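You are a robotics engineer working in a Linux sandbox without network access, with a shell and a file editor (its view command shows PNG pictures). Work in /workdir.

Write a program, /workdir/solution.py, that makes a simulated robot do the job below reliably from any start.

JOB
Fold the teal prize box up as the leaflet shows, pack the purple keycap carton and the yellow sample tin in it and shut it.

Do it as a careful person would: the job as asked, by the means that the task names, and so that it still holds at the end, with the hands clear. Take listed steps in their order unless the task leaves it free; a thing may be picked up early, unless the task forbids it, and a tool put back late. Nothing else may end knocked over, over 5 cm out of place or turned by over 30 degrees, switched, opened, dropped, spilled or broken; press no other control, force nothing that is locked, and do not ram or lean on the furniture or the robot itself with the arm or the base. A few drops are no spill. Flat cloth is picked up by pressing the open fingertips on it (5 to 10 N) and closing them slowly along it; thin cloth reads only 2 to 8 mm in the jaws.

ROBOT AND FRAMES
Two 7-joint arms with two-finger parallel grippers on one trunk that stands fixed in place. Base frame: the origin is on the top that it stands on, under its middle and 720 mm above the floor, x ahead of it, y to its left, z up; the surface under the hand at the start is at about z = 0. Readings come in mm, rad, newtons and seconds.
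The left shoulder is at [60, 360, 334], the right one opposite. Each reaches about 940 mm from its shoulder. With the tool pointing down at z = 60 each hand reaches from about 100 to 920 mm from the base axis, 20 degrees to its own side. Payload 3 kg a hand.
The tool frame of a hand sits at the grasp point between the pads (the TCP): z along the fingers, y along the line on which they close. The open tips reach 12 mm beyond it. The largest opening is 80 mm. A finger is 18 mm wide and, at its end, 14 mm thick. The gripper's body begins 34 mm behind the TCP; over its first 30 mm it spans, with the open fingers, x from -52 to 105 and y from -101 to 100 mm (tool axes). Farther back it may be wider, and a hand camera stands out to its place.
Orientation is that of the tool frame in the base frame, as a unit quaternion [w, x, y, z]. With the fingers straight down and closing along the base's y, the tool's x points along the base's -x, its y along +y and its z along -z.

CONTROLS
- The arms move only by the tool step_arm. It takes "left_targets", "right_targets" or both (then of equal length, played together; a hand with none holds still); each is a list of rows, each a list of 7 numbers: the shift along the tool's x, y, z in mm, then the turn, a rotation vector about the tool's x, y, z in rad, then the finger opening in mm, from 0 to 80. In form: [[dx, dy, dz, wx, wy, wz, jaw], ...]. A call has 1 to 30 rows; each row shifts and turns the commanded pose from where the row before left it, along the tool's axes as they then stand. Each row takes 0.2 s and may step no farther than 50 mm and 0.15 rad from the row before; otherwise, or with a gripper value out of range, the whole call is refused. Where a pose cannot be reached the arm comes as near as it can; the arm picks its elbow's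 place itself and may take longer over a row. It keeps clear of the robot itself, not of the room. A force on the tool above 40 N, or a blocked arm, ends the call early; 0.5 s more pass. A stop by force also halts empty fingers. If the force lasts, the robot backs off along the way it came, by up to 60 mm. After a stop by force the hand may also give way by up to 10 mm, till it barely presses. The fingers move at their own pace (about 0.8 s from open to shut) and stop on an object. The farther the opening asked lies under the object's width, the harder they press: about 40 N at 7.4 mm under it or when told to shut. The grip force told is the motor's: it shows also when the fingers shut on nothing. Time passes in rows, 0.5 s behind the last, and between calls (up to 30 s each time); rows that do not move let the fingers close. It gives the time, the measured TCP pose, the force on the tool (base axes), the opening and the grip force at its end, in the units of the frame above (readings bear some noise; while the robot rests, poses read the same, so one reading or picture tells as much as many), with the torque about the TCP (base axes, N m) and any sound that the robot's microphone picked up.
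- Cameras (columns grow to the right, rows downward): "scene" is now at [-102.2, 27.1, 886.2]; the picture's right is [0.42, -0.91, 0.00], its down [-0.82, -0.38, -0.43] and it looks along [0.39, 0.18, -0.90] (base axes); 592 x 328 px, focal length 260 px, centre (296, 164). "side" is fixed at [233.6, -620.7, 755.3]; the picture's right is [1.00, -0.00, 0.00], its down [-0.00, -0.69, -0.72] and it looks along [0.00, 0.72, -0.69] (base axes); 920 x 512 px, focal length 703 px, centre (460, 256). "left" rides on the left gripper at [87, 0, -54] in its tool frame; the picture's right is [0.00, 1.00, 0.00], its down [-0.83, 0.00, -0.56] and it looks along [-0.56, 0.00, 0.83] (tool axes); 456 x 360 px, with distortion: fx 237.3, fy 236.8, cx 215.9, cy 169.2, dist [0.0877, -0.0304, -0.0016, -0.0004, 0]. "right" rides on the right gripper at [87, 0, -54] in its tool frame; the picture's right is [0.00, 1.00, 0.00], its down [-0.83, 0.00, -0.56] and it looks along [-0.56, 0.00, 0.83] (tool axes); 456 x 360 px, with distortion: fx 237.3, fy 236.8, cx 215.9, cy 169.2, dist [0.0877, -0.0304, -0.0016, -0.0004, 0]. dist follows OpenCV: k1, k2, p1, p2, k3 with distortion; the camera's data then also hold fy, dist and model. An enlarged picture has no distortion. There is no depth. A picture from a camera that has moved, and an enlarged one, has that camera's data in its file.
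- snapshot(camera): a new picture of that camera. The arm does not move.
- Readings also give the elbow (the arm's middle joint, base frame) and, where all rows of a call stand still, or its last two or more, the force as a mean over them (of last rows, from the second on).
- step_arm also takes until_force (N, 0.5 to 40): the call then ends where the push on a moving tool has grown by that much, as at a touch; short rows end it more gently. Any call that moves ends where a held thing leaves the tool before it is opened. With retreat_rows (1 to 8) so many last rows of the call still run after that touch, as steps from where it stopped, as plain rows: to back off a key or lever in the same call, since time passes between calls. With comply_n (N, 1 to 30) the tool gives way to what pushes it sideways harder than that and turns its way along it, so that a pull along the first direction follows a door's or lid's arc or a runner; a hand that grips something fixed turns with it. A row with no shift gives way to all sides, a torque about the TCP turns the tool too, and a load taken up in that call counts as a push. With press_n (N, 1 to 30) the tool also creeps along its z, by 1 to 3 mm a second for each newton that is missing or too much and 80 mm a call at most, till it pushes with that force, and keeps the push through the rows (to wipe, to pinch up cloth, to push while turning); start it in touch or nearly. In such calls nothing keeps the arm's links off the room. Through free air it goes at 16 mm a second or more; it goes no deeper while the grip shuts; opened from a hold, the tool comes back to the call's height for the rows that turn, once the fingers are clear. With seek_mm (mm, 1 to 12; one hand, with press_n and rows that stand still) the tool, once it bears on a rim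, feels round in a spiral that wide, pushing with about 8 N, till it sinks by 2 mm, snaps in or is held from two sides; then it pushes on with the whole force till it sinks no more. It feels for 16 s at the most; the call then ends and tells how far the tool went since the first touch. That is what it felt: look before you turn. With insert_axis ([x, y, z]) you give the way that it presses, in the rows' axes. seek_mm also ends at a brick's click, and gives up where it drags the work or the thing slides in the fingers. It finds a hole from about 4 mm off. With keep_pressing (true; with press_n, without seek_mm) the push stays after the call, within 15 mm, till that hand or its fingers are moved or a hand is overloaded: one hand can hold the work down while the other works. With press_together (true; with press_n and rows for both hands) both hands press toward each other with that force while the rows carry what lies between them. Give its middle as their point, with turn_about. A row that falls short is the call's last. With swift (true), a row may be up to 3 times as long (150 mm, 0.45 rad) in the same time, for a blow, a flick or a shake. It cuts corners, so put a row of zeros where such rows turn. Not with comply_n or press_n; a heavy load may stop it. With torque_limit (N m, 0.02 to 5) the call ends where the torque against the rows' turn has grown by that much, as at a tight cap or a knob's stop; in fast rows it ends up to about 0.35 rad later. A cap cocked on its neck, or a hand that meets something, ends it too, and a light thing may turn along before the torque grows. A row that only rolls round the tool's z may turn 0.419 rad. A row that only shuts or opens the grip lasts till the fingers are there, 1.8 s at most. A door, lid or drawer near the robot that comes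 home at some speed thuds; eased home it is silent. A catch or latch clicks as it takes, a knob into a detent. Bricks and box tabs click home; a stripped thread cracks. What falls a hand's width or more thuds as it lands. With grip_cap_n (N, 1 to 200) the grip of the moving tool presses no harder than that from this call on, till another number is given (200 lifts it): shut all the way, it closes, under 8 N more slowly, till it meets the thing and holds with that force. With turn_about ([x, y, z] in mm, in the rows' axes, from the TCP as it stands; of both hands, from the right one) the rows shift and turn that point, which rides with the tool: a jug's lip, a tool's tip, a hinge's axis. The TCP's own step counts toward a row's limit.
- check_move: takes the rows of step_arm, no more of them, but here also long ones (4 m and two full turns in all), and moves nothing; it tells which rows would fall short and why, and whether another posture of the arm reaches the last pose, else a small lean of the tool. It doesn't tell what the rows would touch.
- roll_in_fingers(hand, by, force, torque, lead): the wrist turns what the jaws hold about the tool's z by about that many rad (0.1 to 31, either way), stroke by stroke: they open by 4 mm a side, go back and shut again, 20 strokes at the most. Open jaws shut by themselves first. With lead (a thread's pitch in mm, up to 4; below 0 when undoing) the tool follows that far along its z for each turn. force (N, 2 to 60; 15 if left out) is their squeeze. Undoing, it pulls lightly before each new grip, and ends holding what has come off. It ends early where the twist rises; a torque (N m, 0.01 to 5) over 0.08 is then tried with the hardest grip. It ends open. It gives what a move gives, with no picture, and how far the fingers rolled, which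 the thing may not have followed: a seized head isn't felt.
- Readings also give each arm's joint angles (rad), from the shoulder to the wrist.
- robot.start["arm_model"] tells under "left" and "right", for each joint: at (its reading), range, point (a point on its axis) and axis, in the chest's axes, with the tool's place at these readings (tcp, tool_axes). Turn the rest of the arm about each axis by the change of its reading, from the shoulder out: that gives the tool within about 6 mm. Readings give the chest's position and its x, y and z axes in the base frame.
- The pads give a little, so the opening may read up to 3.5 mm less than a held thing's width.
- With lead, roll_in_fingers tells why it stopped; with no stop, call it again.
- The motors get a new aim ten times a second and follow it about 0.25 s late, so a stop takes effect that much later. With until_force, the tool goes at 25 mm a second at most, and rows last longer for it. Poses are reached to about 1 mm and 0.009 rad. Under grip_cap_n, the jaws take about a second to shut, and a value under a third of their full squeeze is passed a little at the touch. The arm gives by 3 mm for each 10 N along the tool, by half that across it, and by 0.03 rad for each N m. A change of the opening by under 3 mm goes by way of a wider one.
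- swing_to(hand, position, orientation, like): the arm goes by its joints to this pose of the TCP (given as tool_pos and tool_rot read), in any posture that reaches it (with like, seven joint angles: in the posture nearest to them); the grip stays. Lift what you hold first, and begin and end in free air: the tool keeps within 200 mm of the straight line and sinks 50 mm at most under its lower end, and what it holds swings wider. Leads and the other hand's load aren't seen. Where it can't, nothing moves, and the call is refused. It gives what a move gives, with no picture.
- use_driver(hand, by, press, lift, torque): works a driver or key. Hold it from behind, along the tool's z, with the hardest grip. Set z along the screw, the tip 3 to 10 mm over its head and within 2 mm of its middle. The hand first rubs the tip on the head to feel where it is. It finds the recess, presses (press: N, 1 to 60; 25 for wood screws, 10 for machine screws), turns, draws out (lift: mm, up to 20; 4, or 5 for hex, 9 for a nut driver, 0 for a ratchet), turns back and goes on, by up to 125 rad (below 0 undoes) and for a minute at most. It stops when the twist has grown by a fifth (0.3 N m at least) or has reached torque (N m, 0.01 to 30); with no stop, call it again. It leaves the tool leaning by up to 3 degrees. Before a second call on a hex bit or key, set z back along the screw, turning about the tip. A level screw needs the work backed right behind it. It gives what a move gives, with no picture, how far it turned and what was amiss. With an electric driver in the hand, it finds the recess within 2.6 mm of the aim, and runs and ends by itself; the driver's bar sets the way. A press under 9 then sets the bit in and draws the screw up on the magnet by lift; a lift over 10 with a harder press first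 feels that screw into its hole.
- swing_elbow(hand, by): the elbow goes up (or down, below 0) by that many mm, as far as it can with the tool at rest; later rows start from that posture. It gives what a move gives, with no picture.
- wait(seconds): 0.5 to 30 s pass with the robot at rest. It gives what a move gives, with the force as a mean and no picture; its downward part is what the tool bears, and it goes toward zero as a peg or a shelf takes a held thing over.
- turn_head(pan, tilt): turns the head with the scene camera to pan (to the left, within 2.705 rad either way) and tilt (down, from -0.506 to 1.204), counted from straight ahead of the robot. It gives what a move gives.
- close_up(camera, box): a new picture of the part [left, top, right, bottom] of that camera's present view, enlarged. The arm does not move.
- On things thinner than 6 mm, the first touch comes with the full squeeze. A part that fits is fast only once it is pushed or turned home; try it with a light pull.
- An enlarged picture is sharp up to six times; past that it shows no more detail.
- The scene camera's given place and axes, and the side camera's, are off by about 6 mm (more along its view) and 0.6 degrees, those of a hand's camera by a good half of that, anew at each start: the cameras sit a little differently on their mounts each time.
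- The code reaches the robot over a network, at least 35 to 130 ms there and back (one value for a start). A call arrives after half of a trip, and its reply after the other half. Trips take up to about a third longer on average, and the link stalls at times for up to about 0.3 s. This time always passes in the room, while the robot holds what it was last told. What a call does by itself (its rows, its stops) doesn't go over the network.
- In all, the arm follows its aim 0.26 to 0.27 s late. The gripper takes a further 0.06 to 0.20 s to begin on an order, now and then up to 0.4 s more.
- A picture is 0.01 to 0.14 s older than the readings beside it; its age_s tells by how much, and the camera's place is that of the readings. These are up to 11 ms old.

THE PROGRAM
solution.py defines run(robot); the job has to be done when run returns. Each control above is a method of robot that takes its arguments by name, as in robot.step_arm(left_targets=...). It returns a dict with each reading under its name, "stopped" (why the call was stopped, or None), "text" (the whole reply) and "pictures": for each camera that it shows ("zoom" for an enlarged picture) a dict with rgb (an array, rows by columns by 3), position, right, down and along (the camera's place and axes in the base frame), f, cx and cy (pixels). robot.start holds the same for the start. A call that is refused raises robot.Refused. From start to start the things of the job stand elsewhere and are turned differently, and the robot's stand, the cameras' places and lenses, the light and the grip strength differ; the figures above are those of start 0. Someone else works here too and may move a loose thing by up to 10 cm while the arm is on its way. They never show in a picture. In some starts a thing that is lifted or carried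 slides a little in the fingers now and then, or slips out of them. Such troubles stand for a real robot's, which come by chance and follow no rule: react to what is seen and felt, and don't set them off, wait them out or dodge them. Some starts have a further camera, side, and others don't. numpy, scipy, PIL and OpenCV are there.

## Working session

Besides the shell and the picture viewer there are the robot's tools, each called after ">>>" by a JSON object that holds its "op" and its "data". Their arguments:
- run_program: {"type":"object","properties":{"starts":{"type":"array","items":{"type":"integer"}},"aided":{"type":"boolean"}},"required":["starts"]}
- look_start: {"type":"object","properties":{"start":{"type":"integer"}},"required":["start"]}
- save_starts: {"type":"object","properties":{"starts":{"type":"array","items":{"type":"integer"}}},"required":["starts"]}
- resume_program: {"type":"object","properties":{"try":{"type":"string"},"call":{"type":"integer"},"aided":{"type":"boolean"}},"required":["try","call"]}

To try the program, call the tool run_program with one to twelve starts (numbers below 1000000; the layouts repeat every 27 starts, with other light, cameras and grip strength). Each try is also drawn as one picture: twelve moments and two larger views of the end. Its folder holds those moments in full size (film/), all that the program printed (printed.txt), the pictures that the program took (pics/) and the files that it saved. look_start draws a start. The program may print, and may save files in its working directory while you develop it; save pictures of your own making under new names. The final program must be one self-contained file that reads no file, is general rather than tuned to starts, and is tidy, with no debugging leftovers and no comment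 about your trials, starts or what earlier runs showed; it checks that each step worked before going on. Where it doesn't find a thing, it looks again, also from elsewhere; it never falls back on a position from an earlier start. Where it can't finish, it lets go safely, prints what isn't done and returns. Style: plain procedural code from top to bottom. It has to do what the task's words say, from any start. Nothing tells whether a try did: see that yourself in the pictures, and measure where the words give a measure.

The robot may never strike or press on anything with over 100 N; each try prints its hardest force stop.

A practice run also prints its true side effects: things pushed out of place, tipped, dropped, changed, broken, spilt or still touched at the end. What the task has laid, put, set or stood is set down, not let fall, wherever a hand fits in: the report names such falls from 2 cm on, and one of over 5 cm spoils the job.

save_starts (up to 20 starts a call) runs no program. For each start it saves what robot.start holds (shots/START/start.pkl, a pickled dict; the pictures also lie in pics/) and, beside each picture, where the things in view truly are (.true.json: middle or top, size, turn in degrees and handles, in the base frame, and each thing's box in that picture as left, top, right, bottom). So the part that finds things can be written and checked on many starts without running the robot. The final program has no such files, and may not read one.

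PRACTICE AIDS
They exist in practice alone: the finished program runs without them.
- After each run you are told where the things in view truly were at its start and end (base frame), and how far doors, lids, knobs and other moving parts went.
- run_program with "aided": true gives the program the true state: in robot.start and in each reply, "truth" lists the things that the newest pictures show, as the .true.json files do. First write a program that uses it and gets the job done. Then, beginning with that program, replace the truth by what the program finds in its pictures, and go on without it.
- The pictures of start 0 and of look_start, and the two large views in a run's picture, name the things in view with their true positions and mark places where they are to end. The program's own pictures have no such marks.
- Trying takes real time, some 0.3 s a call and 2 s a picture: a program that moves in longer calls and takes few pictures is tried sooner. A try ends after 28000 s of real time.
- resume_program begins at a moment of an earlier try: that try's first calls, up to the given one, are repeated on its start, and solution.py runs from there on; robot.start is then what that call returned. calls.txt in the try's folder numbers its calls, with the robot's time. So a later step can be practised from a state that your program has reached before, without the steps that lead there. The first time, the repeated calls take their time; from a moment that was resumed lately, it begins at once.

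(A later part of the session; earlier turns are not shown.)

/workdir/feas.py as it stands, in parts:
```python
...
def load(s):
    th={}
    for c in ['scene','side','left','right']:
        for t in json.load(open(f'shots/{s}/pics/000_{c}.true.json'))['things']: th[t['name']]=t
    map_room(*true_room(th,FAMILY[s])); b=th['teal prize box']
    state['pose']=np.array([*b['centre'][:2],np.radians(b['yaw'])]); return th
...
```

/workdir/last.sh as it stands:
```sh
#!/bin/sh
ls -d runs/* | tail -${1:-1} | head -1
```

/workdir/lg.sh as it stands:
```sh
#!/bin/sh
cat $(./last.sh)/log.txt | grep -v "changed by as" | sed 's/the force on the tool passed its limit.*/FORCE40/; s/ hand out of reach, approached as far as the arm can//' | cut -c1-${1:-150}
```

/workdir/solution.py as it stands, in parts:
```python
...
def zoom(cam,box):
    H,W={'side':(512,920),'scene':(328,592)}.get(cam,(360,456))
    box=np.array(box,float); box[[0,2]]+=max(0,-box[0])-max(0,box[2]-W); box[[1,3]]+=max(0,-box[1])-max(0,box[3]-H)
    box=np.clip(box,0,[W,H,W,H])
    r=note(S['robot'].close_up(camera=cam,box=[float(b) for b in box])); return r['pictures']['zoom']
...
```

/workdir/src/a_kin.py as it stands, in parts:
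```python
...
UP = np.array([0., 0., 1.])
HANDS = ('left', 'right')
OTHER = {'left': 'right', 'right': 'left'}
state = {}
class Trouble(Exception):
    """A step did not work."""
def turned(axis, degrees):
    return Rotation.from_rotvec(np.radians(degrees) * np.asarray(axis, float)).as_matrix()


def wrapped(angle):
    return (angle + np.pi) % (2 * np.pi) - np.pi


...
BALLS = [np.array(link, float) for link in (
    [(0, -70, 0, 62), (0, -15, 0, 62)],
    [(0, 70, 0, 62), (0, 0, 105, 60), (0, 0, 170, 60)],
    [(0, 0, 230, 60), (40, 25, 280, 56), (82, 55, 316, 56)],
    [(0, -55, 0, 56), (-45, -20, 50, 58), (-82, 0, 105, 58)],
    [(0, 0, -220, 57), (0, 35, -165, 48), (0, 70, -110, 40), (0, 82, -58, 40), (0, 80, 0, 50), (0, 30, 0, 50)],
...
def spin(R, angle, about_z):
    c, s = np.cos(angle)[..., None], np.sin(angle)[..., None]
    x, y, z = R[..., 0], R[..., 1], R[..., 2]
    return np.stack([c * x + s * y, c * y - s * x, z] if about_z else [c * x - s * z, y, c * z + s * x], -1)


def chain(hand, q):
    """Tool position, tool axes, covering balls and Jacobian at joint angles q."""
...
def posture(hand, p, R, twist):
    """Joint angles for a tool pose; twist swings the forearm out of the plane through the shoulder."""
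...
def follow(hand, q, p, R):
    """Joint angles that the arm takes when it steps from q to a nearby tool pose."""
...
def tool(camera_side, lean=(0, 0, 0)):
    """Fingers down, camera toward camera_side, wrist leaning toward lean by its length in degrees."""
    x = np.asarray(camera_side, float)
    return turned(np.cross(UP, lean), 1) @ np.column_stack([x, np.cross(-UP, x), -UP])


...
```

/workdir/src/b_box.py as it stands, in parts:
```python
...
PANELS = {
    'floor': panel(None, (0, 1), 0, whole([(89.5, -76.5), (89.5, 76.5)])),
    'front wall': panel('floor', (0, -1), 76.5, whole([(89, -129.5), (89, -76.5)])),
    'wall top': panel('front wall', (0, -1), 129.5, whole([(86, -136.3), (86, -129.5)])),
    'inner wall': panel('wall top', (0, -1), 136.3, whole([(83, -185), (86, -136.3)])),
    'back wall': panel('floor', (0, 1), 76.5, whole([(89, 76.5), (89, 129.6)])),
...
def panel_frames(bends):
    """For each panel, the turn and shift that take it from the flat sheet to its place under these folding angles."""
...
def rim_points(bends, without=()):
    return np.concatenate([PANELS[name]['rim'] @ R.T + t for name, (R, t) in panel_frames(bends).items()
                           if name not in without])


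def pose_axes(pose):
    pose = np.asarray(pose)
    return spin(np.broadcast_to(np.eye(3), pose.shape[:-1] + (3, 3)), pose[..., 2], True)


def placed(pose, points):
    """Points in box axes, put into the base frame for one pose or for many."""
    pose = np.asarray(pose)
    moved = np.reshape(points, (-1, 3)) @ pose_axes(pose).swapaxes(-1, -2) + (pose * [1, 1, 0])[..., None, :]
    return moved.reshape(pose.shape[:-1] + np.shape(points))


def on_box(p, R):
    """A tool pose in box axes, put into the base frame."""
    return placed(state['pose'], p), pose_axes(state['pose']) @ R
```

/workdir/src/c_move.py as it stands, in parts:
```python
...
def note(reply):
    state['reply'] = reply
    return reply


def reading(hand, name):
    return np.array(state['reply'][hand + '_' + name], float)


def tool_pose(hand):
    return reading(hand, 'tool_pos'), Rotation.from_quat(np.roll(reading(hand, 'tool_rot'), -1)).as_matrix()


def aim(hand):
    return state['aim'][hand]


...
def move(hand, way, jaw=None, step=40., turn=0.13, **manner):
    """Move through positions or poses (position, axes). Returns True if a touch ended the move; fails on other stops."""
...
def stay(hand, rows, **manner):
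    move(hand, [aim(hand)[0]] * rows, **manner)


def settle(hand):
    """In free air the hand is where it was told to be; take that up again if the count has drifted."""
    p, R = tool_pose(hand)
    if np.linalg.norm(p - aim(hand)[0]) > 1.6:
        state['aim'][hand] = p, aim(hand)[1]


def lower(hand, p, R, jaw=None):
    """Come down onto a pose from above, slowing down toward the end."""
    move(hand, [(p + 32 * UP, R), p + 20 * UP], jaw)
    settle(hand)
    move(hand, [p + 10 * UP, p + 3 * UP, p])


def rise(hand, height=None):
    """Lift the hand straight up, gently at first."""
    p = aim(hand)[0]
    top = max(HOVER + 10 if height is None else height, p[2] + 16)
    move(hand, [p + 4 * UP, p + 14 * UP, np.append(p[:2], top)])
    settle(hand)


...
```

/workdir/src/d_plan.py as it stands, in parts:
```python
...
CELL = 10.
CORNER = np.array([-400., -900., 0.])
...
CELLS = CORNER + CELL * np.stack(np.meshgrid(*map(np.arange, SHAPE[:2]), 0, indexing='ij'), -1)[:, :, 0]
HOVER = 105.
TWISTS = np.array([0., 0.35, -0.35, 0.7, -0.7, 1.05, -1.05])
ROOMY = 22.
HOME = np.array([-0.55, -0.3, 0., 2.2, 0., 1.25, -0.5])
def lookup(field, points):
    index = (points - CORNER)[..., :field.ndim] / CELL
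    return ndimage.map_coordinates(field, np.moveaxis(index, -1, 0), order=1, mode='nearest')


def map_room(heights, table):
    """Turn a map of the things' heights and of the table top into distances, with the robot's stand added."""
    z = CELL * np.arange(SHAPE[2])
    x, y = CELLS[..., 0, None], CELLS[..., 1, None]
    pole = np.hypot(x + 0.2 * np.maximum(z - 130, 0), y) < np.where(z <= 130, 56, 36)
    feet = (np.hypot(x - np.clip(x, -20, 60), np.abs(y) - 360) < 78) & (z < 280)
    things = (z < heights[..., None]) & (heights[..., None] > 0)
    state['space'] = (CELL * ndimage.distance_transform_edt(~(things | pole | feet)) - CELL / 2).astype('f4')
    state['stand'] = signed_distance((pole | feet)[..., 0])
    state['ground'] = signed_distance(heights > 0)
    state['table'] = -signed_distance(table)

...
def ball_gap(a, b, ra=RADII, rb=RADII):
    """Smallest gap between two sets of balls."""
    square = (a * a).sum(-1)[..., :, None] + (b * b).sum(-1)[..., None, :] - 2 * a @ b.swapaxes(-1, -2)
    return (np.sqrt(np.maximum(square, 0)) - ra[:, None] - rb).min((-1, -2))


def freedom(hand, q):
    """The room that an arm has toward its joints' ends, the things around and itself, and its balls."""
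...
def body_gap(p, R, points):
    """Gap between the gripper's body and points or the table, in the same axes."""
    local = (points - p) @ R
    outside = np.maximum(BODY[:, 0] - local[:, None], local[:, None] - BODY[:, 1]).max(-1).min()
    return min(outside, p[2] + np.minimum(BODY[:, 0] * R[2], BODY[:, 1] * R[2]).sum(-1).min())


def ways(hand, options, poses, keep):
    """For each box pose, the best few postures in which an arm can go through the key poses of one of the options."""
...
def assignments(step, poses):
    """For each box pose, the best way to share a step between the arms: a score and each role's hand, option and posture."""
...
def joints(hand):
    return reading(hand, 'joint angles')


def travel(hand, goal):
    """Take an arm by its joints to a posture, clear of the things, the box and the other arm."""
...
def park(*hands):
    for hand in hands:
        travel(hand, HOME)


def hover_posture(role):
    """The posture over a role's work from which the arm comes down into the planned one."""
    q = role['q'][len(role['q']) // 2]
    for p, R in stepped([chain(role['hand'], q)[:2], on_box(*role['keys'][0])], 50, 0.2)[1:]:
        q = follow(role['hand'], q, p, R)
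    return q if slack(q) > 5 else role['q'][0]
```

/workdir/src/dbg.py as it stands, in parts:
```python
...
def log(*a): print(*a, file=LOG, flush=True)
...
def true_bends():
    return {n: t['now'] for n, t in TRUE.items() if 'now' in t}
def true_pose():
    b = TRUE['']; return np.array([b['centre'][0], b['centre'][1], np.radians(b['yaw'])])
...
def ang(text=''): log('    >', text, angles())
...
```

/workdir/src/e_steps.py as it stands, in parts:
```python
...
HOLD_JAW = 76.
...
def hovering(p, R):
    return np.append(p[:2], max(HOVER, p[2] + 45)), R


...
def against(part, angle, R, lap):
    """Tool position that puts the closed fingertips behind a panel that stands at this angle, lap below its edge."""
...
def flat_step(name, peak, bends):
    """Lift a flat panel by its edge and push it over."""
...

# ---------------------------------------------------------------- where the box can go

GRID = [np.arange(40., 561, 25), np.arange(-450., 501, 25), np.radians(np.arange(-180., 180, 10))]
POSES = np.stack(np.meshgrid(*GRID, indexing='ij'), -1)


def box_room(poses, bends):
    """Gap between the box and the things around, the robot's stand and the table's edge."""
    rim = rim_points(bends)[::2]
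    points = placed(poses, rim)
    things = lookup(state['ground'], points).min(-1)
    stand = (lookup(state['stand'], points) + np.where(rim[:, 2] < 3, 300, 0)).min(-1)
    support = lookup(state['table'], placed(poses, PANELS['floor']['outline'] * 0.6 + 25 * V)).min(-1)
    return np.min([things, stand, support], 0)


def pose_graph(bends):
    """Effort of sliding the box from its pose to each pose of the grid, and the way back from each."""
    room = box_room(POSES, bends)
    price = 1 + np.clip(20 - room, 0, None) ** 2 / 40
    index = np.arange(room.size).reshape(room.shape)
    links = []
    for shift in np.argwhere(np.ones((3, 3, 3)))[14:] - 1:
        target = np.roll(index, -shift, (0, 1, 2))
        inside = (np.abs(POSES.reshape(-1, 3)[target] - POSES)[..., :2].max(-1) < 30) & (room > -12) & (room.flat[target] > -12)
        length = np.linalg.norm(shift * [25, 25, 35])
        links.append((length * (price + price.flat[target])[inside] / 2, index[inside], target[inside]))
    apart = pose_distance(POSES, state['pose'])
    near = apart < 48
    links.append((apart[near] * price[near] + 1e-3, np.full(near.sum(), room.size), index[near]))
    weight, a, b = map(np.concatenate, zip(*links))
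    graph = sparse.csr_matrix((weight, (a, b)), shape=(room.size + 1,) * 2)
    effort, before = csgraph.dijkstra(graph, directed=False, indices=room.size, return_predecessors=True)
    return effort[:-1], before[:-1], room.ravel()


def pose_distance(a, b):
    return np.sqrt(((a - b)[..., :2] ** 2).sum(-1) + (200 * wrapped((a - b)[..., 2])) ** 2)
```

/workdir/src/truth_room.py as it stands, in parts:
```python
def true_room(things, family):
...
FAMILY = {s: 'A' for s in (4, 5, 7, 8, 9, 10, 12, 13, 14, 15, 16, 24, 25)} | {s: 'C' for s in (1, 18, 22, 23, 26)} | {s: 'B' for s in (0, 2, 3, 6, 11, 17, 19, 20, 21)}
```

```bash
cd /workdir; python3 - <<'E'
s=open('src/a_kin.py').read()
s=s.replace("""    return np.stack([c * x + s * y, c * y - s * x, z] if about_z else [c * x - s * z, y, c * z + s * x], -1)""","""    axes = [c * x + s * y, c * y - s * x, z] if about_z else [c * x - s * z, y, c * z + s * x]
    return np.stack(np.broadcast_arrays(*axes), -1)""")
open('src/a_kin.py','w').write(s)
E
python3 feas.py 23 7 0
```

```text
[('fw', 21, 2), ('Rs', 21, 2), ('Ls', 21, 2), ('Rw0', 21, 2), ('Lw0', 21, 2), ('fl0', 21, 2), ('Ls2', 8, 2), ('rfe', 58, 8), ('lfe', 58, 8), ('rbe', 12, 8), ('lbe', 12, 8), ('front', 66, 2), ('Rw', 21, 2), ('Lw', 14, 2), ('fl', 20, 2)]
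start 23 [121.  161.   -1.4] room 1.6s
  fw     here  -99 free  4930 ok 0.31 good 0.22 best   22 room  22 eff  362 [290. 100.   0.] t 0.0 6.8 1.9
  Rs     here  -99 free  4930 ok 0.17 good 0.11 best   21 room  23 eff  232 [265. 100. -40.] t 0.0 5.4 1.4
  Ls     here  -99 free  4930 ok 0.19 good 0.12 best   22 room  26 eff  248 [ 265.  150. -140.] t 0.0 5.3 1.5
  Rw0    here   17 free  4930 ok 0.24 good 0.11 best   21 room  25 eff   34 [140. 175. -90.] t 0.0 4.6 1.8
  Lw0    here  -99 free  4930 ok 0.17 good 0.15 best   22 room  32 eff   83 [165. 100. -90.] t 0.0 4.2 1.4
  fl0    here    5 free  4930 ok 0.13 good 0.10 best   21 room  24 eff   83 [115. 175. -60.] t 0.0 4.1 1.4
  Ls2    here  -99 free  2369 ok 0.32 good 0.20 best   21 room  26 eff  272 [ 265.  125. -130.] t 0.0 4.0 1.9
  rfe    here  -99 free  1907 ok 0.46 good 0.33 best   22 room  26 eff  535 [190. 200. -40.] t 0.0 6.2 5.2
  lfe    here  -99 free  1917 ok 0.53 good 0.38 best   22 room  25 eff  672 [ 340.  200. -160.] t 0.0 4.5 5.5
  rbe    here  -99 free  1921 ok 0.57 good 0.38 best   22 room  29 eff  614 [265. 125. -30.] t 0.0 3.7 4.7
  lbe    here  -99 free  2000 ok 0.61 good 0.43 best   22 room  26 eff  720 [365. 175. 170.] t 0.0 5.6 5.0
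  front  here  -99 free  2070 ok 0.38 good 0.24 best   22 room  24 eff  608 [265. 150. -30.] t 0.0 4.5 2.8
  Rw     here   17 free  4073 ok 0.23 good 0.10 best   22 room  26 eff  161 [ 215.  150. -100.] t 0.0 3.7 1.1
  Lw     here  -99 free  3405 ok 0.27 good 0.16 best   22 room  45 eff   76 [ 165.  150. -100.] t 0.0 3.2 1.7
  fl     here    5 free  3026 ok 0.22 good 0.14 best   21 room  24 eff  138 [ 140.  150. -120.] t 0.0 4.4 2.2
start 7 [ 152.  -163.     2.8] room 0.4s
  fw     here  -99 free  2243 ok 0.16 good 0.07 best   21 room  24 eff  132 [ 215. -150.  130.] t 0.0 3.7 0.9
  Rs     here  -99 free  2243 ok 0.03 good 0.01 best   17 room  19 eff  648 [ 190. -125.  -30.] t 0.0 2.9 0.5
  Ls     here    4 free  2243 ok 0.10 good 0.03 best   21 room  24 eff  119 [ 215. -175. -170.] t 0.0 3.2 0.6
  Rw0    here  -99 free  2243 ok 0.12 good 0.04 best   22 room  23 eff  526 [  65. -100.  -60.] t 0.0 3.5 0.7
  Lw0    here  -99 free  2243 ok 0.10 good 0.06 best   22 room  22 eff  501 [ 115. -125.  -80.] t 0.0 3.3 0.6
  fl0    here  -99 free  2243 ok 0.05 good 0.04 best   21 room  24 eff  511 [  90. -125.  -60.] t 0.0 2.7 1.0
  Ls2    here    4 free  1137 ok 0.18 good 0.06 best   21 room  24 eff  169 [240. -75. 130.] t 0.0 4.6 0.9
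  rfe    here  -99 free   880 ok 0.41 good 0.27 best   20 room  23 eff  158 [ 290. -150.  170.] t 0.0 2.5 4.7
  lfe    here  -99 free   893 ok 0.43 good 0.30 best   20 room  22 eff  126 [ 190. -100. -170.] t 0.0 3.6 5.9
  rbe    here  -99 free   913 ok 0.35 good 0.23 best   21 room  29 eff  246 [315. -25. 140.] t 0.0 4.5 3.4
  lbe    here    1 free  1002 ok 0.47 good 0.29 best   22 room  29 eff  154 [ 240.  -75. -180.] t 0.1 4.8 4.1
  front  here  -99 free  1071 ok 0.40 good 0.33 best   20 room  32 eff  119 [ 215. -175. -170.] t 0.0 5.0 4.2
  Rw     here  -99 free  2525 ok 0.11 good 0.06 best   19 room  19 eff  397 [415.  50. 140.] t 0.0 6.1 0.8/workdir/feas.py:33: RuntimeWarning: Mean of empty slice.
  print(f'  {n:6} here {here[0]:4.0f} free {len(I):5} ok {(rm>2).mean():.2f} good {(rm>14).mean():.2f} best {sc[k]:4.0f} room {rm[k]:3.0f} eff {eff[J][k]:4.0f}',P[J][k]*[1,1,57.3],'t %.1f %.1f %.1f'%(t1-t,t2-t1,time.time()-t2))
numpy/_core/_methods.py:144: RuntimeWarning: invalid value encountered in scalar divide
  ret = ret.dtype.type(ret / rcount)
Traceback (most recent call last):
  File "/workdir/feas.py", line 33, in <module>
    print(f'  {n:6} here {here[0]:4.0f} free {len(I):5} ok {(rm>2).mean():.2f} good {(rm>14).mean():.2f} best {sc[k]:4.0f} room {rm[k]:3.0f} eff {eff[J][k]:4.0f}',P[J][k]*[1,1,57.3],'t %.1f %.1f %.1f'%(t1-t,t2-t1,time.time()-t2))
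                                                                                                               ~~^^^
IndexError: index 0 is out of bounds for axis 0 with size 0
```

```bash
cd /workdir; python3 - <<'E'
s=open('src/d_plan.py').read()
s=s.replace("""    index = (points - CORNER)[..., :field.ndim] / CELL
    return ndimage.map_coordinates(field, np.moveaxis(index, -1, 0), order=1, mode='nearest')
""","""    index = (points - CORNER)[..., :field.ndim] / CELL
    return ndimage.map_coordinates(field, np.moveaxis(index, -1, 0), order=1, mode='nearest')


def least_over_grid(field, points):
    \"\"\"For each pose of the grid, the least value of a map under these points of the box.\"\"\"
    fine = ndimage.zoom(field, [(2 * n - 1) / n for n in field.shape], order=1)
    rows, columns = (np.round((GRID[i] - CORNER[i]) * 2 / CELL).astype(int) for i in (0, 1))
    least = np.empty(POSES.shape[:3])
    for i, yaw in enumerate(GRID[2]):
        shift = np.round(placed([0, 0, yaw], points) * 2 / CELL).astype(int)
        least[..., i] = fine[np.clip(rows[:, None, None] + shift[:, 0], 0, fine.shape[0] - 1),
                             np.clip(columns[:, None] + shift[:, 1], 0, fine.shape[1] - 1)].min(-1)
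    return least
""")
s=s.replace("HOVER = 105.","""GRID = [np.arange(40., 561, 20), np.arange(-440., 501, 20), np.radians(np.arange(-180., 180, 10))]
POSES = np.stack(np.meshgrid(*GRID, indexing='ij'), -1)
HOVER = 105.""")
open('src/d_plan.py','w').write(s)
s=open('src/e_steps.py').read()
s=s[:s.index('# ---------------------------------------------------------------- where the box can go')]+'''# ---------------------------------------------------------------- where the box can go

def pose_distance(a, b):
    return np.sqrt(((a - b)[..., :2] ** 2).sum(-1) + (200 * wrapped((a - b)[..., 2])) ** 2)


def box_room(least, bends):
    """Gap between the box and the things around, the robot's stand and the table's edge."""
    rim = rim_points(bends)[::2]
    return np.min([least(state['ground'], rim), least(state['table'], PANELS['floor']['outline'] * 0.6 + 25 * V),
                   least(state['stand'], np.vstack([rim[rim[:, 2] > 4], np.zeros(3)]))], 0)


def room_at(poses, bends):
    return box_room(lambda field, points: lookup(field, placed(poses, points)).min(-1), bends)


def grips(bends):
    """Ways to pinch a panel that stands up, as a handle to slide the box by."""
    frames, walls = panel_frames(bends), rim_points(bends)
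    options = []
    for name, shifts in (('left side', (0, 40, -40)), ('right side', (0, 40, -40)), ('left lid wing', (15,)),
                         ('right lid wing', (15,)), ('lid flap', (0, 45, -45)), ('front wall', (0, 50, -50))):
        part, (F, t) = PANELS[name], frames[name]
        if not 60 < bends.get(name, 0) < 125:
            continue
        lean = -part['out'] * max(bends[name] - 90, 0)
        for shift in shifts:
            point = part['hinge'] + part['out'] * (part['reach'] - 9) + shift * np.abs(part['axis'])
            p = F @ point + t + (3.4 * V if name == 'front wall' else 0)
            for facing in (part['axis'], -part['axis']):
                R = tool(facing, lean)
                if body_gap(p, R, walls) > 2:
                    options.append({'keys': [hovering(p, R), (p, R)], 'spot': np.zeros(3), 'name': name,
                                    'cost': abs(shift) / 20 + 4 * ('lid' in name)})
    return options


def pose_graph(bends):
    """Effort of sliding the box from its pose to each pose of the grid, the way back from each, and the room there."""
    room = box_room(least_over_grid, bends)
    handles = [least_over_grid(state['space'][..., 9] - 36, p + BALLS[6][2:9, :3] * [1, 1, 0] @ R.T)
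               for p, R in (option['keys'][1] for option in grips(bends))]
    price = 1 + np.clip(20 - room, 0, None) ** 2 / 40 + (np.clip(12 - np.max(handles, 0), 0, None) if handles else 0)
    index = np.arange(room.size).reshape(room.shape)
    links = []
    for shift in np.argwhere(np.ones((3, 3, 3)))[14:] - 1:
        target = np.roll(index, -shift, (0, 1, 2))
        inside = (np.abs(POSES.reshape(-1, 3)[target] - POSES)[..., :2].max(-1) < 30) & (np.minimum(room, room.flat[target]) > -15)
        length = np.linalg.norm(shift * [20, 20, 35])
        links.append((length * (price + price.flat[target])[inside] / 2, index[inside], target[inside]))
    apart = pose_distance(POSES, state['pose'])
    near = apart < 42
    links.append((apart[near] * price[near] + 1e-3, np.full(near.sum(), room.size), index[near]))
    weight, a, b = map(np.concatenate, zip(*links))
    graph = sparse.csr_matrix((weight, (a, b)), shape=(room.size + 1,) * 2)
    effort, before = csgraph.dijkstra(graph, directed=False, indices=room.size, return_predecessors=True)
    return effort[:-1], before[:-1], room.ravel()


def way_to(goal, before):
    """A smoothed row of poses from the box's pose to a pose of the grid."""
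    way = []
    while goal < len(before):
        way.insert(0, POSES.reshape(-1, 3)[goal])
        goal = before[goal]
    way = np.array([state['pose'], *way])
    way[:, 2] = np.unwrap(way[:, 2])
    way[1:-1] = (way[:-2] + 2 * way[1:-1] + way[2:]) / 4
    return way
'''
open('src/e_steps.py','w').write(s)
E
cat > src/f_do.py <<'E'


# ---------------------------------------------------------------- working on the box

def at(point):
    return placed(state['pose'], point)


def toward(direction):
    return pose_axes(state['pose']) @ direction


def touch(hand, shift, force=2.):
    """Move slowly until something is felt; returns where the tool then is."""
    if not move(hand, [aim(hand)[0] + shift], step=0.8, until_force=force):
        raise Trouble('the %s hand felt nothing where it should have' % hand)
    return tool_pose(hand)[0]


def take_places(plan):
    """Bring both hands over their work and press the card down with the holding one."""
    holder, worker = plan['holder'], plan['worker']
    for role, jaw in ((holder, HOLD_JAW), (worker, 0)):
        travel(role['hand'], hover_posture(role))
        move(role['hand'], [on_box(*role['keys'][0])], jaw)
    hand = holder['hand']
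    p, R = on_box(*holder['keys'][1])
    lower(hand, p + 4 * UP, R)
    touch(hand, -11 * UP, 3)
    stay(hand, 6, press_n=26, insert_axis=(-R[2]).tolist(), keep_pressing=True)


def leave_places(plan):
    for role in (plan['worker'], plan['holder']):
        rise(role['hand'], role['keys'][0][0][2])


def feel_edge(hand, p, R, out):
    """From p beside the card, find the table and then the card's edge. Returns the tool's place at the edge, just over the table."""
    lower(hand, p + 3 * UP, R)
    table = touch(hand, -10 * UP)[2]
    p = np.append(aim(hand)[0][:2], table + 1.2)
    move(hand, [p, p - out, p - out])
    p[2] += np.clip(table + 1.2 - tool_pose(hand)[0][2], -1, 1)
    move(hand, [p - 1.5 * out])
    felt = touch(hand, -13 * out)
    return aim(hand)[0] + UP * np.clip(table + 0.8 - felt[2], -1, 0.5)


def fold_flat(plan):
    """Lever a flat panel up by its edge, get the fingers behind it, and push it over as far as planned."""
    role = plan['worker']
    hand, part, peak = role['hand'], role['part'], role['peak']
    out, reach = toward(part['out']), part['reach']
    p, R = on_box(*role['keys'][1])
    edge = feel_edge(hand, p, R, out)
    error = out * ((edge - p) @ out + 6)
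    log('    edge error', error @ out)  #D

    def pin(angle, squeeze):
        ray, back = (toward(turned(part['axis'], angle) @ d) for d in (part['out'], -UP))
        return edge + (reach - squeeze) * ray + 1.5 * (back + UP) - reach * out

    lifted = min(peak, 50)
    move(hand, [pin(0, squeeze) for squeeze in (2, 4, SQUEEZE, SQUEEZE)])
    move(hand, [pin(angle, SQUEEZE + angle / 50) for angle in (1, 2.5, 5, 8, 11, 15)])
    ang('15')  #D
    move(hand, [pin(angle, SQUEEZE + angle / 50) for angle in np.linspace(19, lifted, 9)])
    ang('lifted')  #D
    rest = 0.65 * (lifted - 16)
    move(hand, [pin(angle, (angle - lifted) * 0.2) for angle in np.linspace(lifted, rest, 5)] + [pin(rest, -6) + 3 * out])
    ang('rest')  #D
    if peak == lifted:
        return
    leaning = role['keys'][2][1]

    def behind(angle, lap, gap=0.):
        p, R = on_box(against(part, angle, leaning, lap), leaning)
        return p + error + gap * out, R

    move(hand, [behind(rest, 8, 7), behind(rest, 8, 2)], step=8)
    move(hand, [behind(angle, np.interp(angle, [rest, 60], [8, 15]), -1) for angle in np.arange(rest, 70, 4)])
    ang('70')  #D
    move(hand, [behind(angle, 15) for angle in (*np.arange(74, peak - 3, 6), peak, peak, peak)])
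    ang('peak')  #D
    move(hand, [behind(angle, 15) for angle in np.linspace(peak, 0.65 * (peak - 16) - 12, 7)] + [behind(0.65 * (peak - 16) - 12, 15, 8)])
    move(hand, [(aim(hand)[0] + 40 * UP, R)])
    ang('done')  #D


SQUEEZE = 6.


def slide(way):
    """Pinch a standing panel and slide the box along a row of poses, as far as one grip allows."""
    options = grips(state['bends'])
    best = (-99., None)
    for hand in HANDS:
        found = ways(hand, options, way[:1], 40).get(0)
        if found is None:
            continue
        other = chain(OTHER[hand], HOME)[2]
        p, R = (np.array([options[i]['keys'][1][k] for i in found['choice']]) for k in (0, 1))
        q, room = found['q'][:, 1], np.minimum(found['room'], ROOMY)
        for count, pose in enumerate(way[1:], 2):
            q = follow(hand, q, placed(pose, p), pose_axes(pose) @ R)
            free, balls = freedom(hand, q)
            room = np.min([room, free, ball_gap(balls, other)], 0)
            score = np.where(room > 3, 30 * count / len(way) + 15 * (count == len(way)) + room - found['cost'] / 2, -99)
            i = score.argmax()
            if score[i] > best[0]:
                best = score[i], dict(options[found['choice'][i]], hand=hand, q=found['q'][i], count=count)
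    role = best[1]
    if role is None:
        raise Trouble('no hand can take hold of the box to slide it')
    hand = role['hand']
    log('SLIDE', hand, role['name'], role['count'], len(way), way[role['count'] - 1] * [1, 1, 57.3])  #D
    park(OTHER[hand])
    travel(hand, hover_posture(role))
    p, R = role['keys'][1]
    move(hand, [on_box(*role['keys'][0])], 36)
    move(hand, [on_box(p - 30 * R[:, 2], R), on_box(p - 10 * R[:, 2], R), on_box(p - 3 * R[:, 2], R), on_box(p, R)])
    move(hand, [aim(hand)[0]] * 5, 0, grip_cap_n=25)
    ang('pinched')  #D
    poses = [(placed(pose, p + 2 * UP), pose_axes(pose) @ R) for pose in way[:role['count']]]
    move(hand, poses + [poses[-1][0] - 2 * UP] * 2, step=25, turn=0.1)
    state['pose'] = way[role['count'] - 1].copy()
    ang('slid')  #D
    move(hand, [aim(hand)[0]] * 3, 30, grip_cap_n=200)
    rise(hand)
    ang('let go')  #D
    return role['count'] == len(way)
E
cat > src/x_common.py <<'E'


def begin(robot, start):
    import json
    state['robot'] = robot
    note(robot.start)
    state['aim'] = {hand: tool_pose(hand) for hand in HANDS}
    state['jaw'] = {hand: float(np.clip(round(reading(hand, 'opening').item()), 0, 80)) for hand in HANDS}
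    things = {}
    for c in ['scene', 'side', 'left', 'right']:
        for t in json.load(open(f'/workdir/shots/{start}/pics/000_{c}.true.json'))['things']: things[t['name']] = t
    map_room(*true_room(things, FAMILY[start]))
    state['bends'] = {}
    state['pose'] = np.array([*things['teal prize box']['centre'][:2], np.radians(things['teal prize box']['yaw'])])


def see(cam='scene'):
    state.setdefault('cams', {})[cam] = note(state['robot'].snapshot(camera=cam))['pictures'][cam]
    state['pose'] = true_pose(); state['bends'].update(true_bends())
    ang('SEE')


def find_place(steps, limit=500):
    effort, before, room = pose_graph(state['bends'])
    free = np.nonzero((room > 10) & np.isfinite(effort))[0]
    free = np.random.default_rng(0).permutation(free)[:limit]
    total = np.full(len(free), 99.)
    for step in steps:
        s = np.array([r[0] for r in assignments(step, POSES.reshape(-1, 3)[free])])
        total = np.minimum(total, s); free, total = free[total > 0], total[total > 0]
    k = np.argmax(total - effort[free] / 150); log('PLACE', POSES.reshape(-1, 3)[free[k]] * [1, 1, 57.3], total[k], effort[free[k]], len(free))
    return free[k]


def bring(goal):
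    for _ in range(4):
        if pose_distance(POSES.reshape(-1, 3)[goal], state['pose']) < 14: return
        slide(way_to(goal, pose_graph(state['bends'])[1])); park(*HANDS); see()


def do(step, act):
    score, plan = assignments(step, state['pose'][None])[0]
    log('PLAN', act.__name__, round(score), {r: (plan[r]['hand'], plan[r]['spot'], plan[r]['keys'][1][1][:, 0], plan[r]['keys'][1][1][:, 2]) for r in ('holder', 'worker')}, plan['room'].round())
    take_places(plan); act(plan); leave_places(plan); park(plan['worker']['hand'], plan['holder']['hand']); see()
E
cat > src/x_exp.py <<'E'


def run(robot):
    begin(robot, 23)
    park(*HANDS); robot.turn_head(pan=0.3, tilt=1.15); see(); see('side')
    do(flat_step('right lid wing', 168, state['bends']), fold_flat)
    b = state['bends']
    bring(find_place([flat_step('right side', 132, b), flat_step('left side', 132, dict(b, **{'right side': 76})), flat_step('front wall', 50, b)], 1500))
E
cat > mk.sh <<'E'
#!/bin/sh
cd /workdir/src; cat a_kin.py b_box.py c_move.py d_plan.py e_steps.py f_do.py dbg.py truth_room.py x_common.py x_exp.py > ../solution.py; python3 -m py_compile ../solution.py
E
./mk.sh; python3 - <<'E'
import time
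exec(open('/workdir/feas.py').read().split("if __name__")[0])
load(23); t=time.time(); pose_graph({'right lid wing':100}); print(time.time()-t)
print(chain('right',HOME)[:2], freedom('right',HOME)[0])
E
```

```text
0.16564631462097168
(array([ 453.6, -601.3,  406.5]), array([[-1.,  0., -0.],
       [ 0.,  1.,  0.],
       [ 0.,  0., -1.]])) 209.24999999999994
```

>>> {"op": "run_program", "data": {"starts": [23], "aided": true}}

```text
start 23: the program crashed; ended at 44 s after 23 calls; force stops 0; side effects: prize box lid is still touched; picture: runs/024_start23/film.png
truly, at the start (base frame, mm): teal prize box middle [121.0, 161.0, 2.0], turned -83.0 degrees; purple keycap carton middle [94.0, 625.0, 16.0], turned -34.0 degrees; teal prize box inside top [122.0, 161.0, 3.0], turned -83.0 degrees; yellow sample tin middle [162.0, 579.0, 16.0], turned -34.0 degrees; prizes board middle [121.0, 593.0, 4.0], turned -34.0 degrees; leaflet middle [648.0, 267.0, 133.0], turned -90.0 degrees; teal prize box right lid wing middle [336.0, 80.0, 2.0], turned to 0.0 degrees (shut 90.0, open 0.0); teal prize box lid flap middle [413.0, 195.0, 2.0], turned to -0.0 degrees (shut 90.0, open 0.0); orange t-shirt middle [358.0, 668.0, 28.0]; teal t-shirt middle [606.0, -289.0, 28.0]; teal prize box lid middle [321.0, 184.0, 2.0], turned to -0.0 degrees (shut 90.0, open 0.0); folded purple t-shirt middle [370.0, -281.0, 31.0], turned -89.0 degrees; teal prize box right back ear middle [236.0, 57.0, 2.0], turned to 0.0 degrees (shut 90.0, open 0.0); folded purple t-shirt middle [364.0, -276.0, 10.0], turned -91.0 degrees
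truly, at the end (base frame, mm): teal prize box middle [121.0, 161.0, 2.0], turned -83.0 degrees; purple keycap carton middle [94.0, 625.0, 16.0], turned -34.0 degrees; teal prize box inside top [122.0, 161.0, 3.0], turned -83.0 degrees; yellow sample tin middle [162.0, 579.0, 16.0], turned -34.0 degrees; teal prize box right lid wing middle [336.0, 80.0, 2.0], turned to 0.4 degrees (shut 90.0, open 0.0); teal prize box lid middle [321.0, 184.0, 1.0], turned to 0.1 degrees (shut 90.0, open 0.0); teal prize box left lid wing middle [312.0, 289.0, 2.0], turned to 0.3 degrees (shut 90.0, open 0.0); teal prize box lid flap middle [413.0, 195.0, 2.0], turned to 0.1 degrees (shut 90.0, open 0.0); teal prize box right back ear middle [236.0, 57.0, 2.0], turned to -0.0 degrees (shut 90.0, open 0.0); teal prize box back wall middle [223.0, 173.0, 2.0], turned to -0.1 degrees (shut 90.0, open 0.0); teal prize box left back ear middle [209.0, 288.0, 2.0], turned to 0.0 degrees (shut 90.0, open 0.0); teal prize box right side middle [134.0, 45.0, 2.0], turned to -0.0 degrees (shut 90.0, open 0.0); teal prize box left side middle [107.0, 276.0, 2.0], turned to 0.0 degrees (shut 90.0, open 0.0); leaflet middle [648.0, 267.0, 133.0], turned -90.0 degrees; teal prize box right front ear middle [32.0, 34.0, 2.0], turned to -0.0 degrees (shut 90.0, open 0.0); teal prize box front wall middle [18.0, 149.0, 2.0], turned to 0.0 degrees (shut 90.0, open 0.0)
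truly, parts that move: teal prize box right lid wing turns from 90 (shut) to 0 (open) degrees: 0 at the start, 0 to 0.4 on the way, 0.4 at the end; teal prize box lid flap turns from 90 (shut) to 0 (open) degrees: -0 at the start, -0 to 0.1 on the way, 0.1 at the end; teal prize box lid turns from 90 (shut) to 0 (open) degrees: -0 at the start, -0 to 0.1 on the way, 0.1 at the end; teal prize box right back ear turns from 90 (shut) to 0 (open) degrees: 0 at the start, 0 to 0 on the way, -0 at the end; teal prize box left lid wing turns from 90 (shut) to 0 (open) degrees: 0 at the start, 0 to 0.3 on the way, 0.3 at the end; teal prize box left back ear turns from 90 (shut) to 0 (open) degrees: 0 at the start, 0 to 0 on the way, 0 at the end; teal prize box back wall turns from 90 (shut) to 0 (open) degrees: -0 at the start, -0.1 to -0 on the way, -0.1 at the end; teal prize box left side turns from 90 (shut) to 0 (open) degrees: -0 at the start, -0 to -0 on the way, 0 at the end
Traceback (most recent call last):
  File "solution.py", line 883, in run
    do(flat_step('right lid wing', 168, state['bends']), fold_flat)
    ~~^^^^^^^^^^^^^^^^^^^^^^^^^^^^^^^^^^^^^^^^^^^^^^^^^^^^^^^^^^^^^
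  File "solution.py", line 877, in do
    take_places(plan); act(plan); leave_places(plan); park(plan['worker']['hand'], plan['holder']['hand']); see()
                       ~~~^^^^^^
  File "solution.py", line 704, in fold_flat
    move(hand, [pin(angle, SQUEEZE + angle / 50) for angle in np.linspace(19, lifted, 9)])
    ~~~~^^^^^^^^^^^^^^^^^^^^^^^^^^^^^^^^^^^^^^^^^^^^^^^^^^^^^^^^^^^^^^^^^^^^^^^^^^^^^^^^^^
  File "solution.py", line 253, in move
    raise Trouble('the %s hand was stopped or fell short' % hand)
<run_path>.Trouble: the right hand was stopped or fell short
```

```bash
cd /workdir; ./lg.sh 190
```

```text
  t6 l swing dq 0.01 e [-0.8  0.8  0.1] 
  t9 r swing dq 0.03 e [ 0.4  0.7 -0.6] 
    > SEE  @[[121, 161, 2], -83, 0]
    > SEE  @[[121, 161, 2], -83, 0]
PLAN fold_flat 17 {'holder': ('left', array([-49. , 215.5,   0. ]), array([-1.,  0.,  0.]), array([ 0.,  0., -1.])), 'worker': ('right', array([143.1, 215.5,   0. ]), array([1., 0., 0.]), ar
  t14 l swing dq 0.03 e [-0.1 -0.2 -0. ] 
  t16 l swing dq 0.06 e [-1.   0.2  0.5] 
  t18 l [-49.8 215.3 105. ] e [-0.8 -0.2  0. ] F [-0.5 -0.4  0.4] j 75.9  
  t21 r swing dq 0.01 e [ 0.3 -0.6 -0.2] 
  t22 r [143.7 215.7 104.8] e [ 0.6  0.2 -0.2] F [-0.4 -0.1  0.1] j 0.0  
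  t25 l [-48.2 215.2  40.1] e [ 0.8 -0.3  0.9] F [-0.2  0.7  0.4] j 75.9  
  t26 l [-48.5 216.1  19. ] e [ 0.5  0.6 -0.2] F [0.4 0.1 0.2] j 75.9  
  t30 l [-49.6 215.3  14.9] e [-0.6 -0.2  0. ] F [ 2.6 -3.3 23.2] j 75.9  
  t31 r [144.5 215.5  35.1] e [ 1.4 -0.  -0.1] F [ 0.8 -0.2  0.6] j 0.0  
  t32 r [143.2 215.9  15. ] e [ 0.1  0.4 -0.2] F [-0.9 -0.6  0.1] j 0.0  
  t35 r [143.1 215.9  14. ] e [1.  0.4 0.5] F [-0.6  0.1  0.3] j 0.0  
  t36 r [141.9 215.5  12.8] e [ 0.3  0.  -0.2] F [ 0.6 -0.1 -0.7] j 0.0  
    edge error 3.3209750115631174
  t41 r [140.4 215.6  12.4] e [ 6.   0.1 -0.5] F [ 0.7 -0.4  0.6] j 0.0  
  t43 r [139.4 216.6  22.5] e [ 6.2  1.1 -0.1] F [-0.2  0.6 -0.3] j 0.0  
    > 15  @[[121, 161, 2], -83, 0]
  t44 r [139.4 216.5  22.4] e [0. 0. 0.] F [ 0.3  0.9 -0.3] j 0.0  ['right: row 2 (row 2: the arm would meet the other arm; short by 3.0 mm and 0.0']
```

```bash
cd /workdir; cat > lg.sh <<'E'
#!/bin/sh
cat $(./last.sh)/log.txt | sed 's/the force on the tool passed its limit.*/FORCE40/; s/ hand out of reach, approached as far as the arm can//; s/STOP.*changed by as.*/TOUCH/' | cut -c1-${1:-150}
E
./lg.sh 250 | tail -14; tail -32 runs/024_start23/full.txt | cut -c1-400; grep -h "other arm" runs/*/log.txt | cut -c1-250 | head
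```

```text
  t26 l [-48.5 216.1  19. ] e [ 0.5  0.6 -0.2] F [0.4 0.1 0.2] j 75.9  
  t28 l [-49.6 215.3  15.2] e [-0.6 -0.2  0. ] F [ 0.1 -0.1  0.6] j 75.9 TOUCH
  t30 l [-49.6 215.3  14.9] e [-0.6 -0.2  0. ] F [ 2.6 -3.3 23.2] j 75.9  
  t31 r [144.5 215.5  35.1] e [ 1.4 -0.  -0.1] F [ 0.8 -0.2  0.6] j 0.0  
  t32 r [143.2 215.9  15. ] e [ 0.1  0.4 -0.2] F [-0.9 -0.6  0.1] j 0.0  
  t34 r [143.2 215.6  12.3] e [0.1 0.1 0. ] F [-0.6 -0.8 -0.5] j 0.0 TOUCH
  t35 r [143.1 215.9  14. ] e [1.  0.4 0.5] F [-0.6  0.1  0.3] j 0.0  
  t36 r [141.9 215.5  12.8] e [ 0.3  0.  -0.2] F [ 0.6 -0.1 -0.7] j 0.0  
  t40 r [140.4 215.6  13.2] e [0.  0.1 0.2] F [-0.1  1.1 -0.4] j 0.0 TOUCH
    edge error 3.3209750115631174
  t41 r [140.4 215.6  12.4] e [ 6.   0.1 -0.5] F [ 0.7 -0.4  0.6] j 0.0  
  t43 r [139.4 216.6  22.5] e [ 6.2  1.1 -0.1] F [-0.2  0.6 -0.3] j 0.0  
    > 15  @[[121, 161, 2], -83, 0]
  t44 r [139.4 216.5  22.4] e [0. 0. 0.] F [ 0.3  0.9 -0.3] j 0.0  ['right: row 2 (row 2: the arm would meet the other arm; short by 3.0 mm and 0.0']
right_grip_force: 18.2
right_joint angles: [0.333, 0.595, 0.518, 2.295, -0.752, 0.421, -0.209]
right_elbow: [268.7, -243.0, 554.6]
right joints allow a turn about the tool's z of: [0.175, -0.524]
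chest position: [-0.0, -0.1, 334.1]
chest axes: [[1.0, 0.0, 0.0003], [0.0, 1.0, 0.0002], [-0.0003, -0.0002, 1.0]]
head pan, tilt: [0.302, 1.15] 

t: 44.2
left_tool_pos: [328.7, 236.6, 14.9]
left_tool_rot: [0.001, 0.664, 0.748, -0.001]
left_contact_force: [-2.4, -3.2, 28.6]
left_still pressing with: 26
left_wrist_torque: [-0.01, 0.19, 0.01]
left_opening: 75.9
left_grip_force: 0.4
left_joint angles: [0.487, 0.328, 0.202, 2.845, 1.159, -0.07, -1.93]
left_elbow: [209.1, 263.4, 607.0]
right_tool_pos: [352.9, 49.0, 22.4]
right_tool_rot: [0.0, 0.748, -0.663, 0.0]
right_contact_force: [0.9, -0.2, -0.3]
right_wrist_torque: [0.02, 0.0, 0.03]
right_opening: 0.0
right_grip_force: 18.1
right_joint angles: [0.333, 0.595, 0.518, 2.295, -0.75, 0.421, -0.211]
right_elbow: [268.7, -243.0, 554.6]
right hand out of reach, approached as far as the arm can: row 2 (row 2: the arm would meet the other arm; short by 3.0 mm and 0.0 rad)
right joints allow a turn about the tool's z of: [0.175, -0.175]
chest position: [-0.0, -0.1, 334.1]
chest axes: [[1.0, 0.0, 0.0003], [0.0, 1.0, 0.0002], [-0.0003, -0.0002, 1.0]]
head pan, tilt: [0.302, 1.15] 

  !! ['left hand out of reach, approached as far as the arm can: row 1 (row 1: the arm would meet the other arm; short by 4.0 mm and 0.0 rad)']
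base right hand would fall short: row 2 (row 2: the arm would meet the other arm; short by 264.0 mm and 0.0 rad; no clear posture reaches the last pose from here) ['stopped', 'text', 'right hand would fall short', 'pictures']
  t44 r [139.4 216.5  22.4] e [0. 0. 0.] F [ 0.3  0.9 -0.3] j 0.0  ['right hand out of reach, approached as far as the arm can: row 2 (row 2: the arm would meet the other arm; short by 3.0 mm and 0.0']
```

View /workdir/runs/024_start23/film.png

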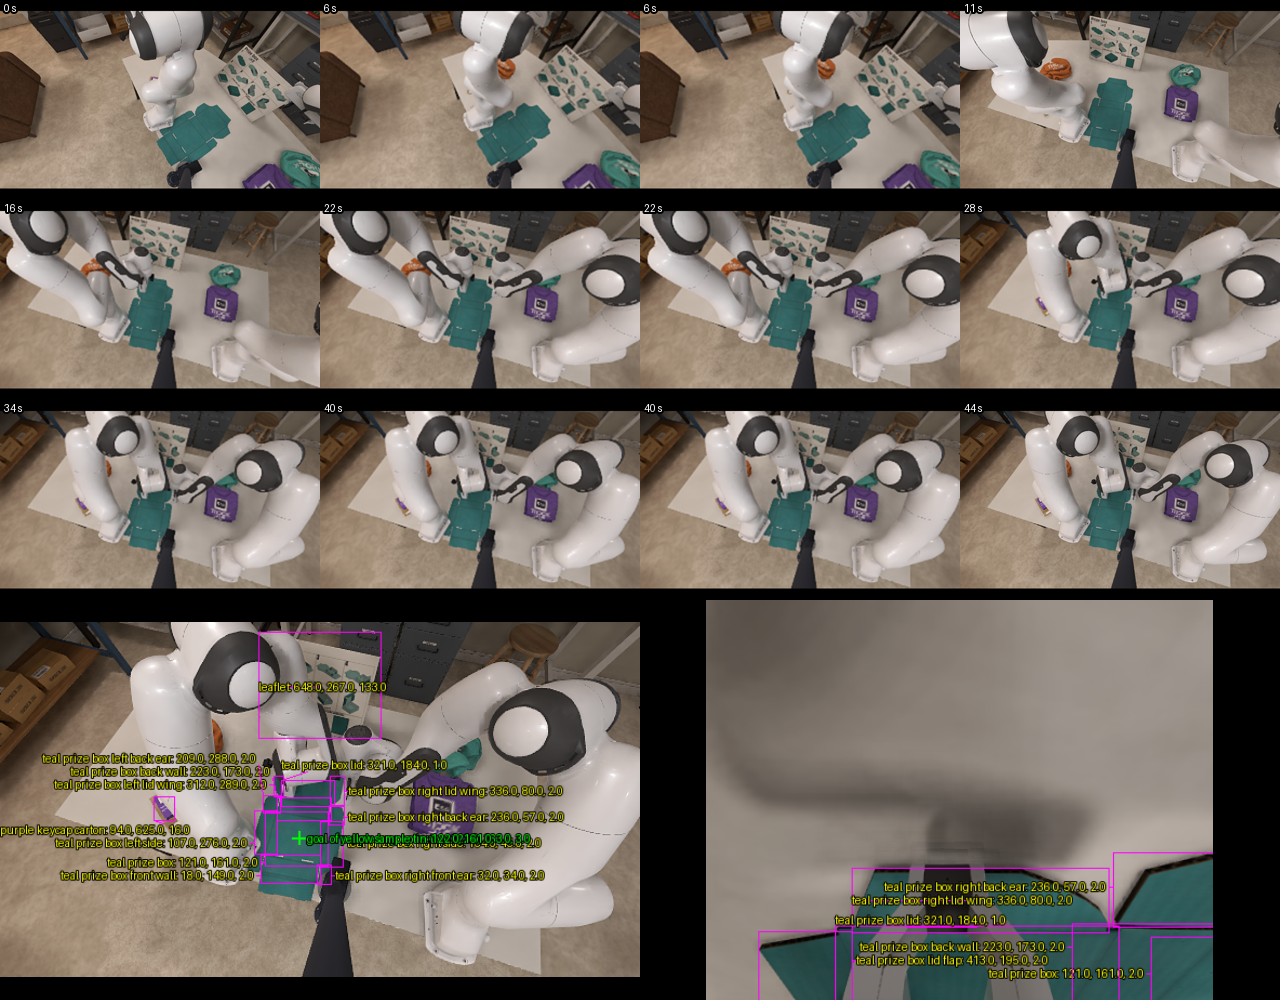

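```bash
cd /workdir; cat > src/x_exp.py <<'E'


def run(robot):
    import pickle
    begin(robot, 23)
    park(*HANDS)
    rng = np.random.default_rng(1); data = []
    R0 = tool(-V); p0 = np.array([380., -330, 200])
    travel('right', posture('right', p0, R0, 0.)); settle('right')
    for facing, lean in ((V, 0 * V), (V, 25 * V), (-V, 45 * V), (U, 0 * V), (-U, 0 * V), (-V, 0 * V), (U, 25 * V)):
        R = tool(facing, lean); p = np.array([380., 40, 170])
        travel('left', posture('left', p, R, 0.))
        for k in range(26):
            Rr = tool(turned(UP, [0, 0, 90, -90, 180, rng.uniform(-180, 180)][k % 6]) @ -V, -V * [0, 20, 0, 40, 30][k % 5] + U * rng.normal(0, 6) * (k > 5))
            a = np.array([380 + rng.uniform(-90, 90) * (k > 9), -300, 170 + rng.uniform(-40, 110) * (k > 9)]); b = a + 340 * V
            path = [aim('right'), (a, Rr), (b, Rr)]
            rows = [[*(R0.T @ (p1 - p0)).tolist(), *Rotation.from_matrix(R0.T @ R1).as_rotvec().tolist(), 0.] for (p0, R0), (p1, R1) in zip(path, path[1:])]
            r = robot.check_move(right_targets=rows)
            data.append((joints('left'), joints('right'), path, r['text']))
    pickle.dump(data, open('probe.pkl', 'wb'))
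    # the stand
    park('left'); data = []
    for k in range(120):
        Rr = tool(turned(UP, rng.uniform(-180, 180)) @ -V, np.array([*rng.normal(0, 12, 2), 0]) * (k % 2))
        d = turned(UP, rng.uniform(-60, 40)) @ U; z = rng.uniform(15, 120)
        if k < 70: a, b = d * 330 + z * UP, z * UP
        elif k < 100: c = np.array([60, 360., 0]); d = turned(UP, rng.uniform(-80, -30)) @ U; a, b = c + d * 350 + z * UP, c + z * UP
        else: c = np.array([60, -360., 0]); d = turned(UP, rng.uniform(0, 50)) @ U; a, b = c + d * 400 + z * UP, c + z * UP
        path = [aim('right'), (a, Rr), (b, Rr)]
        rows = [[*(R0.T @ (p1 - p0)).tolist(), *Rotation.from_matrix(R0.T @ R1).as_rotvec().tolist(), 0.] for (p0, R0), (p1, R1) in zip(path, path[1:])]
        r = robot.check_move(right_targets=rows)
        data.append((joints('left'), joints('right'), path, r['text']))
    pickle.dump(data, open('probe2.pkl', 'wb'))
E
./mk.sh
```

```text
(no output)
```

>>> {"op": "run_program", "data": {"starts": [23], "aided": true}}

```text
start 23: the program ran to its end; ended at 93 s after 331 calls; force stops 0; side effects: none; picture: runs/025_start23/film.png
truly, at the start (base frame, mm): teal prize box middle [121.0, 161.0, 2.0], turned -83.0 degrees; purple keycap carton middle [94.0, 625.0, 16.0], turned -34.0 degrees; teal prize box inside top [122.0, 161.0, 3.0], turned -83.0 degrees; yellow sample tin middle [162.0, 579.0, 16.0], turned -34.0 degrees; prizes board middle [121.0, 593.0, 4.0], turned -34.0 degrees; leaflet middle [648.0, 267.0, 133.0], turned -90.0 degrees; teal prize box right lid wing middle [336.0, 80.0, 2.0], turned to 0.0 degrees (shut 90.0, open 0.0); teal prize box lid flap middle [413.0, 195.0, 2.0], turned to -0.0 degrees (shut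 90.0, open 0.0); orange t-shirt middle [358.0, 668.0, 28.0]; teal t-shirt middle [606.0, -289.0, 28.0]; teal prize box lid middle [321.0, 184.0, 2.0], turned to -0.0 degrees (shut 90.0, open 0.0); folded purple t-shirt middle [370.0, -281.0, 31.0], turned -89.0 degrees; teal prize box right back ear middle [236.0, 57.0, 2.0], turned to 0.0 degrees (shut 90.0, open 0.0); folded purple t-shirt middle [364.0, -276.0, 10.0], turned -91.0 degrees
truly, at the end (base frame, mm): teal prize box middle [121.0, 161.0, 2.0], turned -83.0 degrees; purple keycap carton middle [94.0, 625.0, 16.0], turned -34.0 degrees; teal prize box inside top [122.0, 161.0, 3.0], turned -83.0 degrees; yellow sample tin middle [162.0, 579.0, 16.0], turned -34.0 degrees; folded purple t-shirt middle [370.0, -281.0, 31.0], turned -89.0 degrees; folded purple t-shirt middle [364.0, -276.0, 10.0], turned -91.0 degrees; teal t-shirt middle [606.0, -289.0, 28.0]; orange t-shirt middle [358.0, 668.0, 28.0]
truly, parts that move: teal prize box right lid wing turns from 90 (shut) to 0 (open) degrees: 0 at the start, 0 to 0 on the way, 0 at the end; teal prize box lid flap turns from 90 (shut) to 0 (open) degrees: -0 at the start, -0 to -0 on the way, -0 at the end; teal prize box lid turns from 90 (shut) to 0 (open) degrees: -0 at the start, -0 to -0 on the way, -0 at the end; teal prize box right back ear turns from 90 (shut) to 0 (open) degrees: 0 at the start, 0 to 0 on the way, 0 at the end; teal prize box left lid wing turns from 90 (shut) to 0 (open) degrees: 0 at the start, 0 to 0 on the way, 0 at the end; teal prize box left back ear turns from 90 (shut) to 0 (open) degrees: 0 at the start, 0 to 0 on the way, 0 at the end; teal prize box back wall turns from 90 (shut) to 0 (open) degrees: -0 at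 the start, -0 to -0 on the way, -0 at the end; teal prize box right side turns from 90 (shut) to 0 (open) degrees: -0 at the start, -0 to -0 on the way, -0 at the end
```

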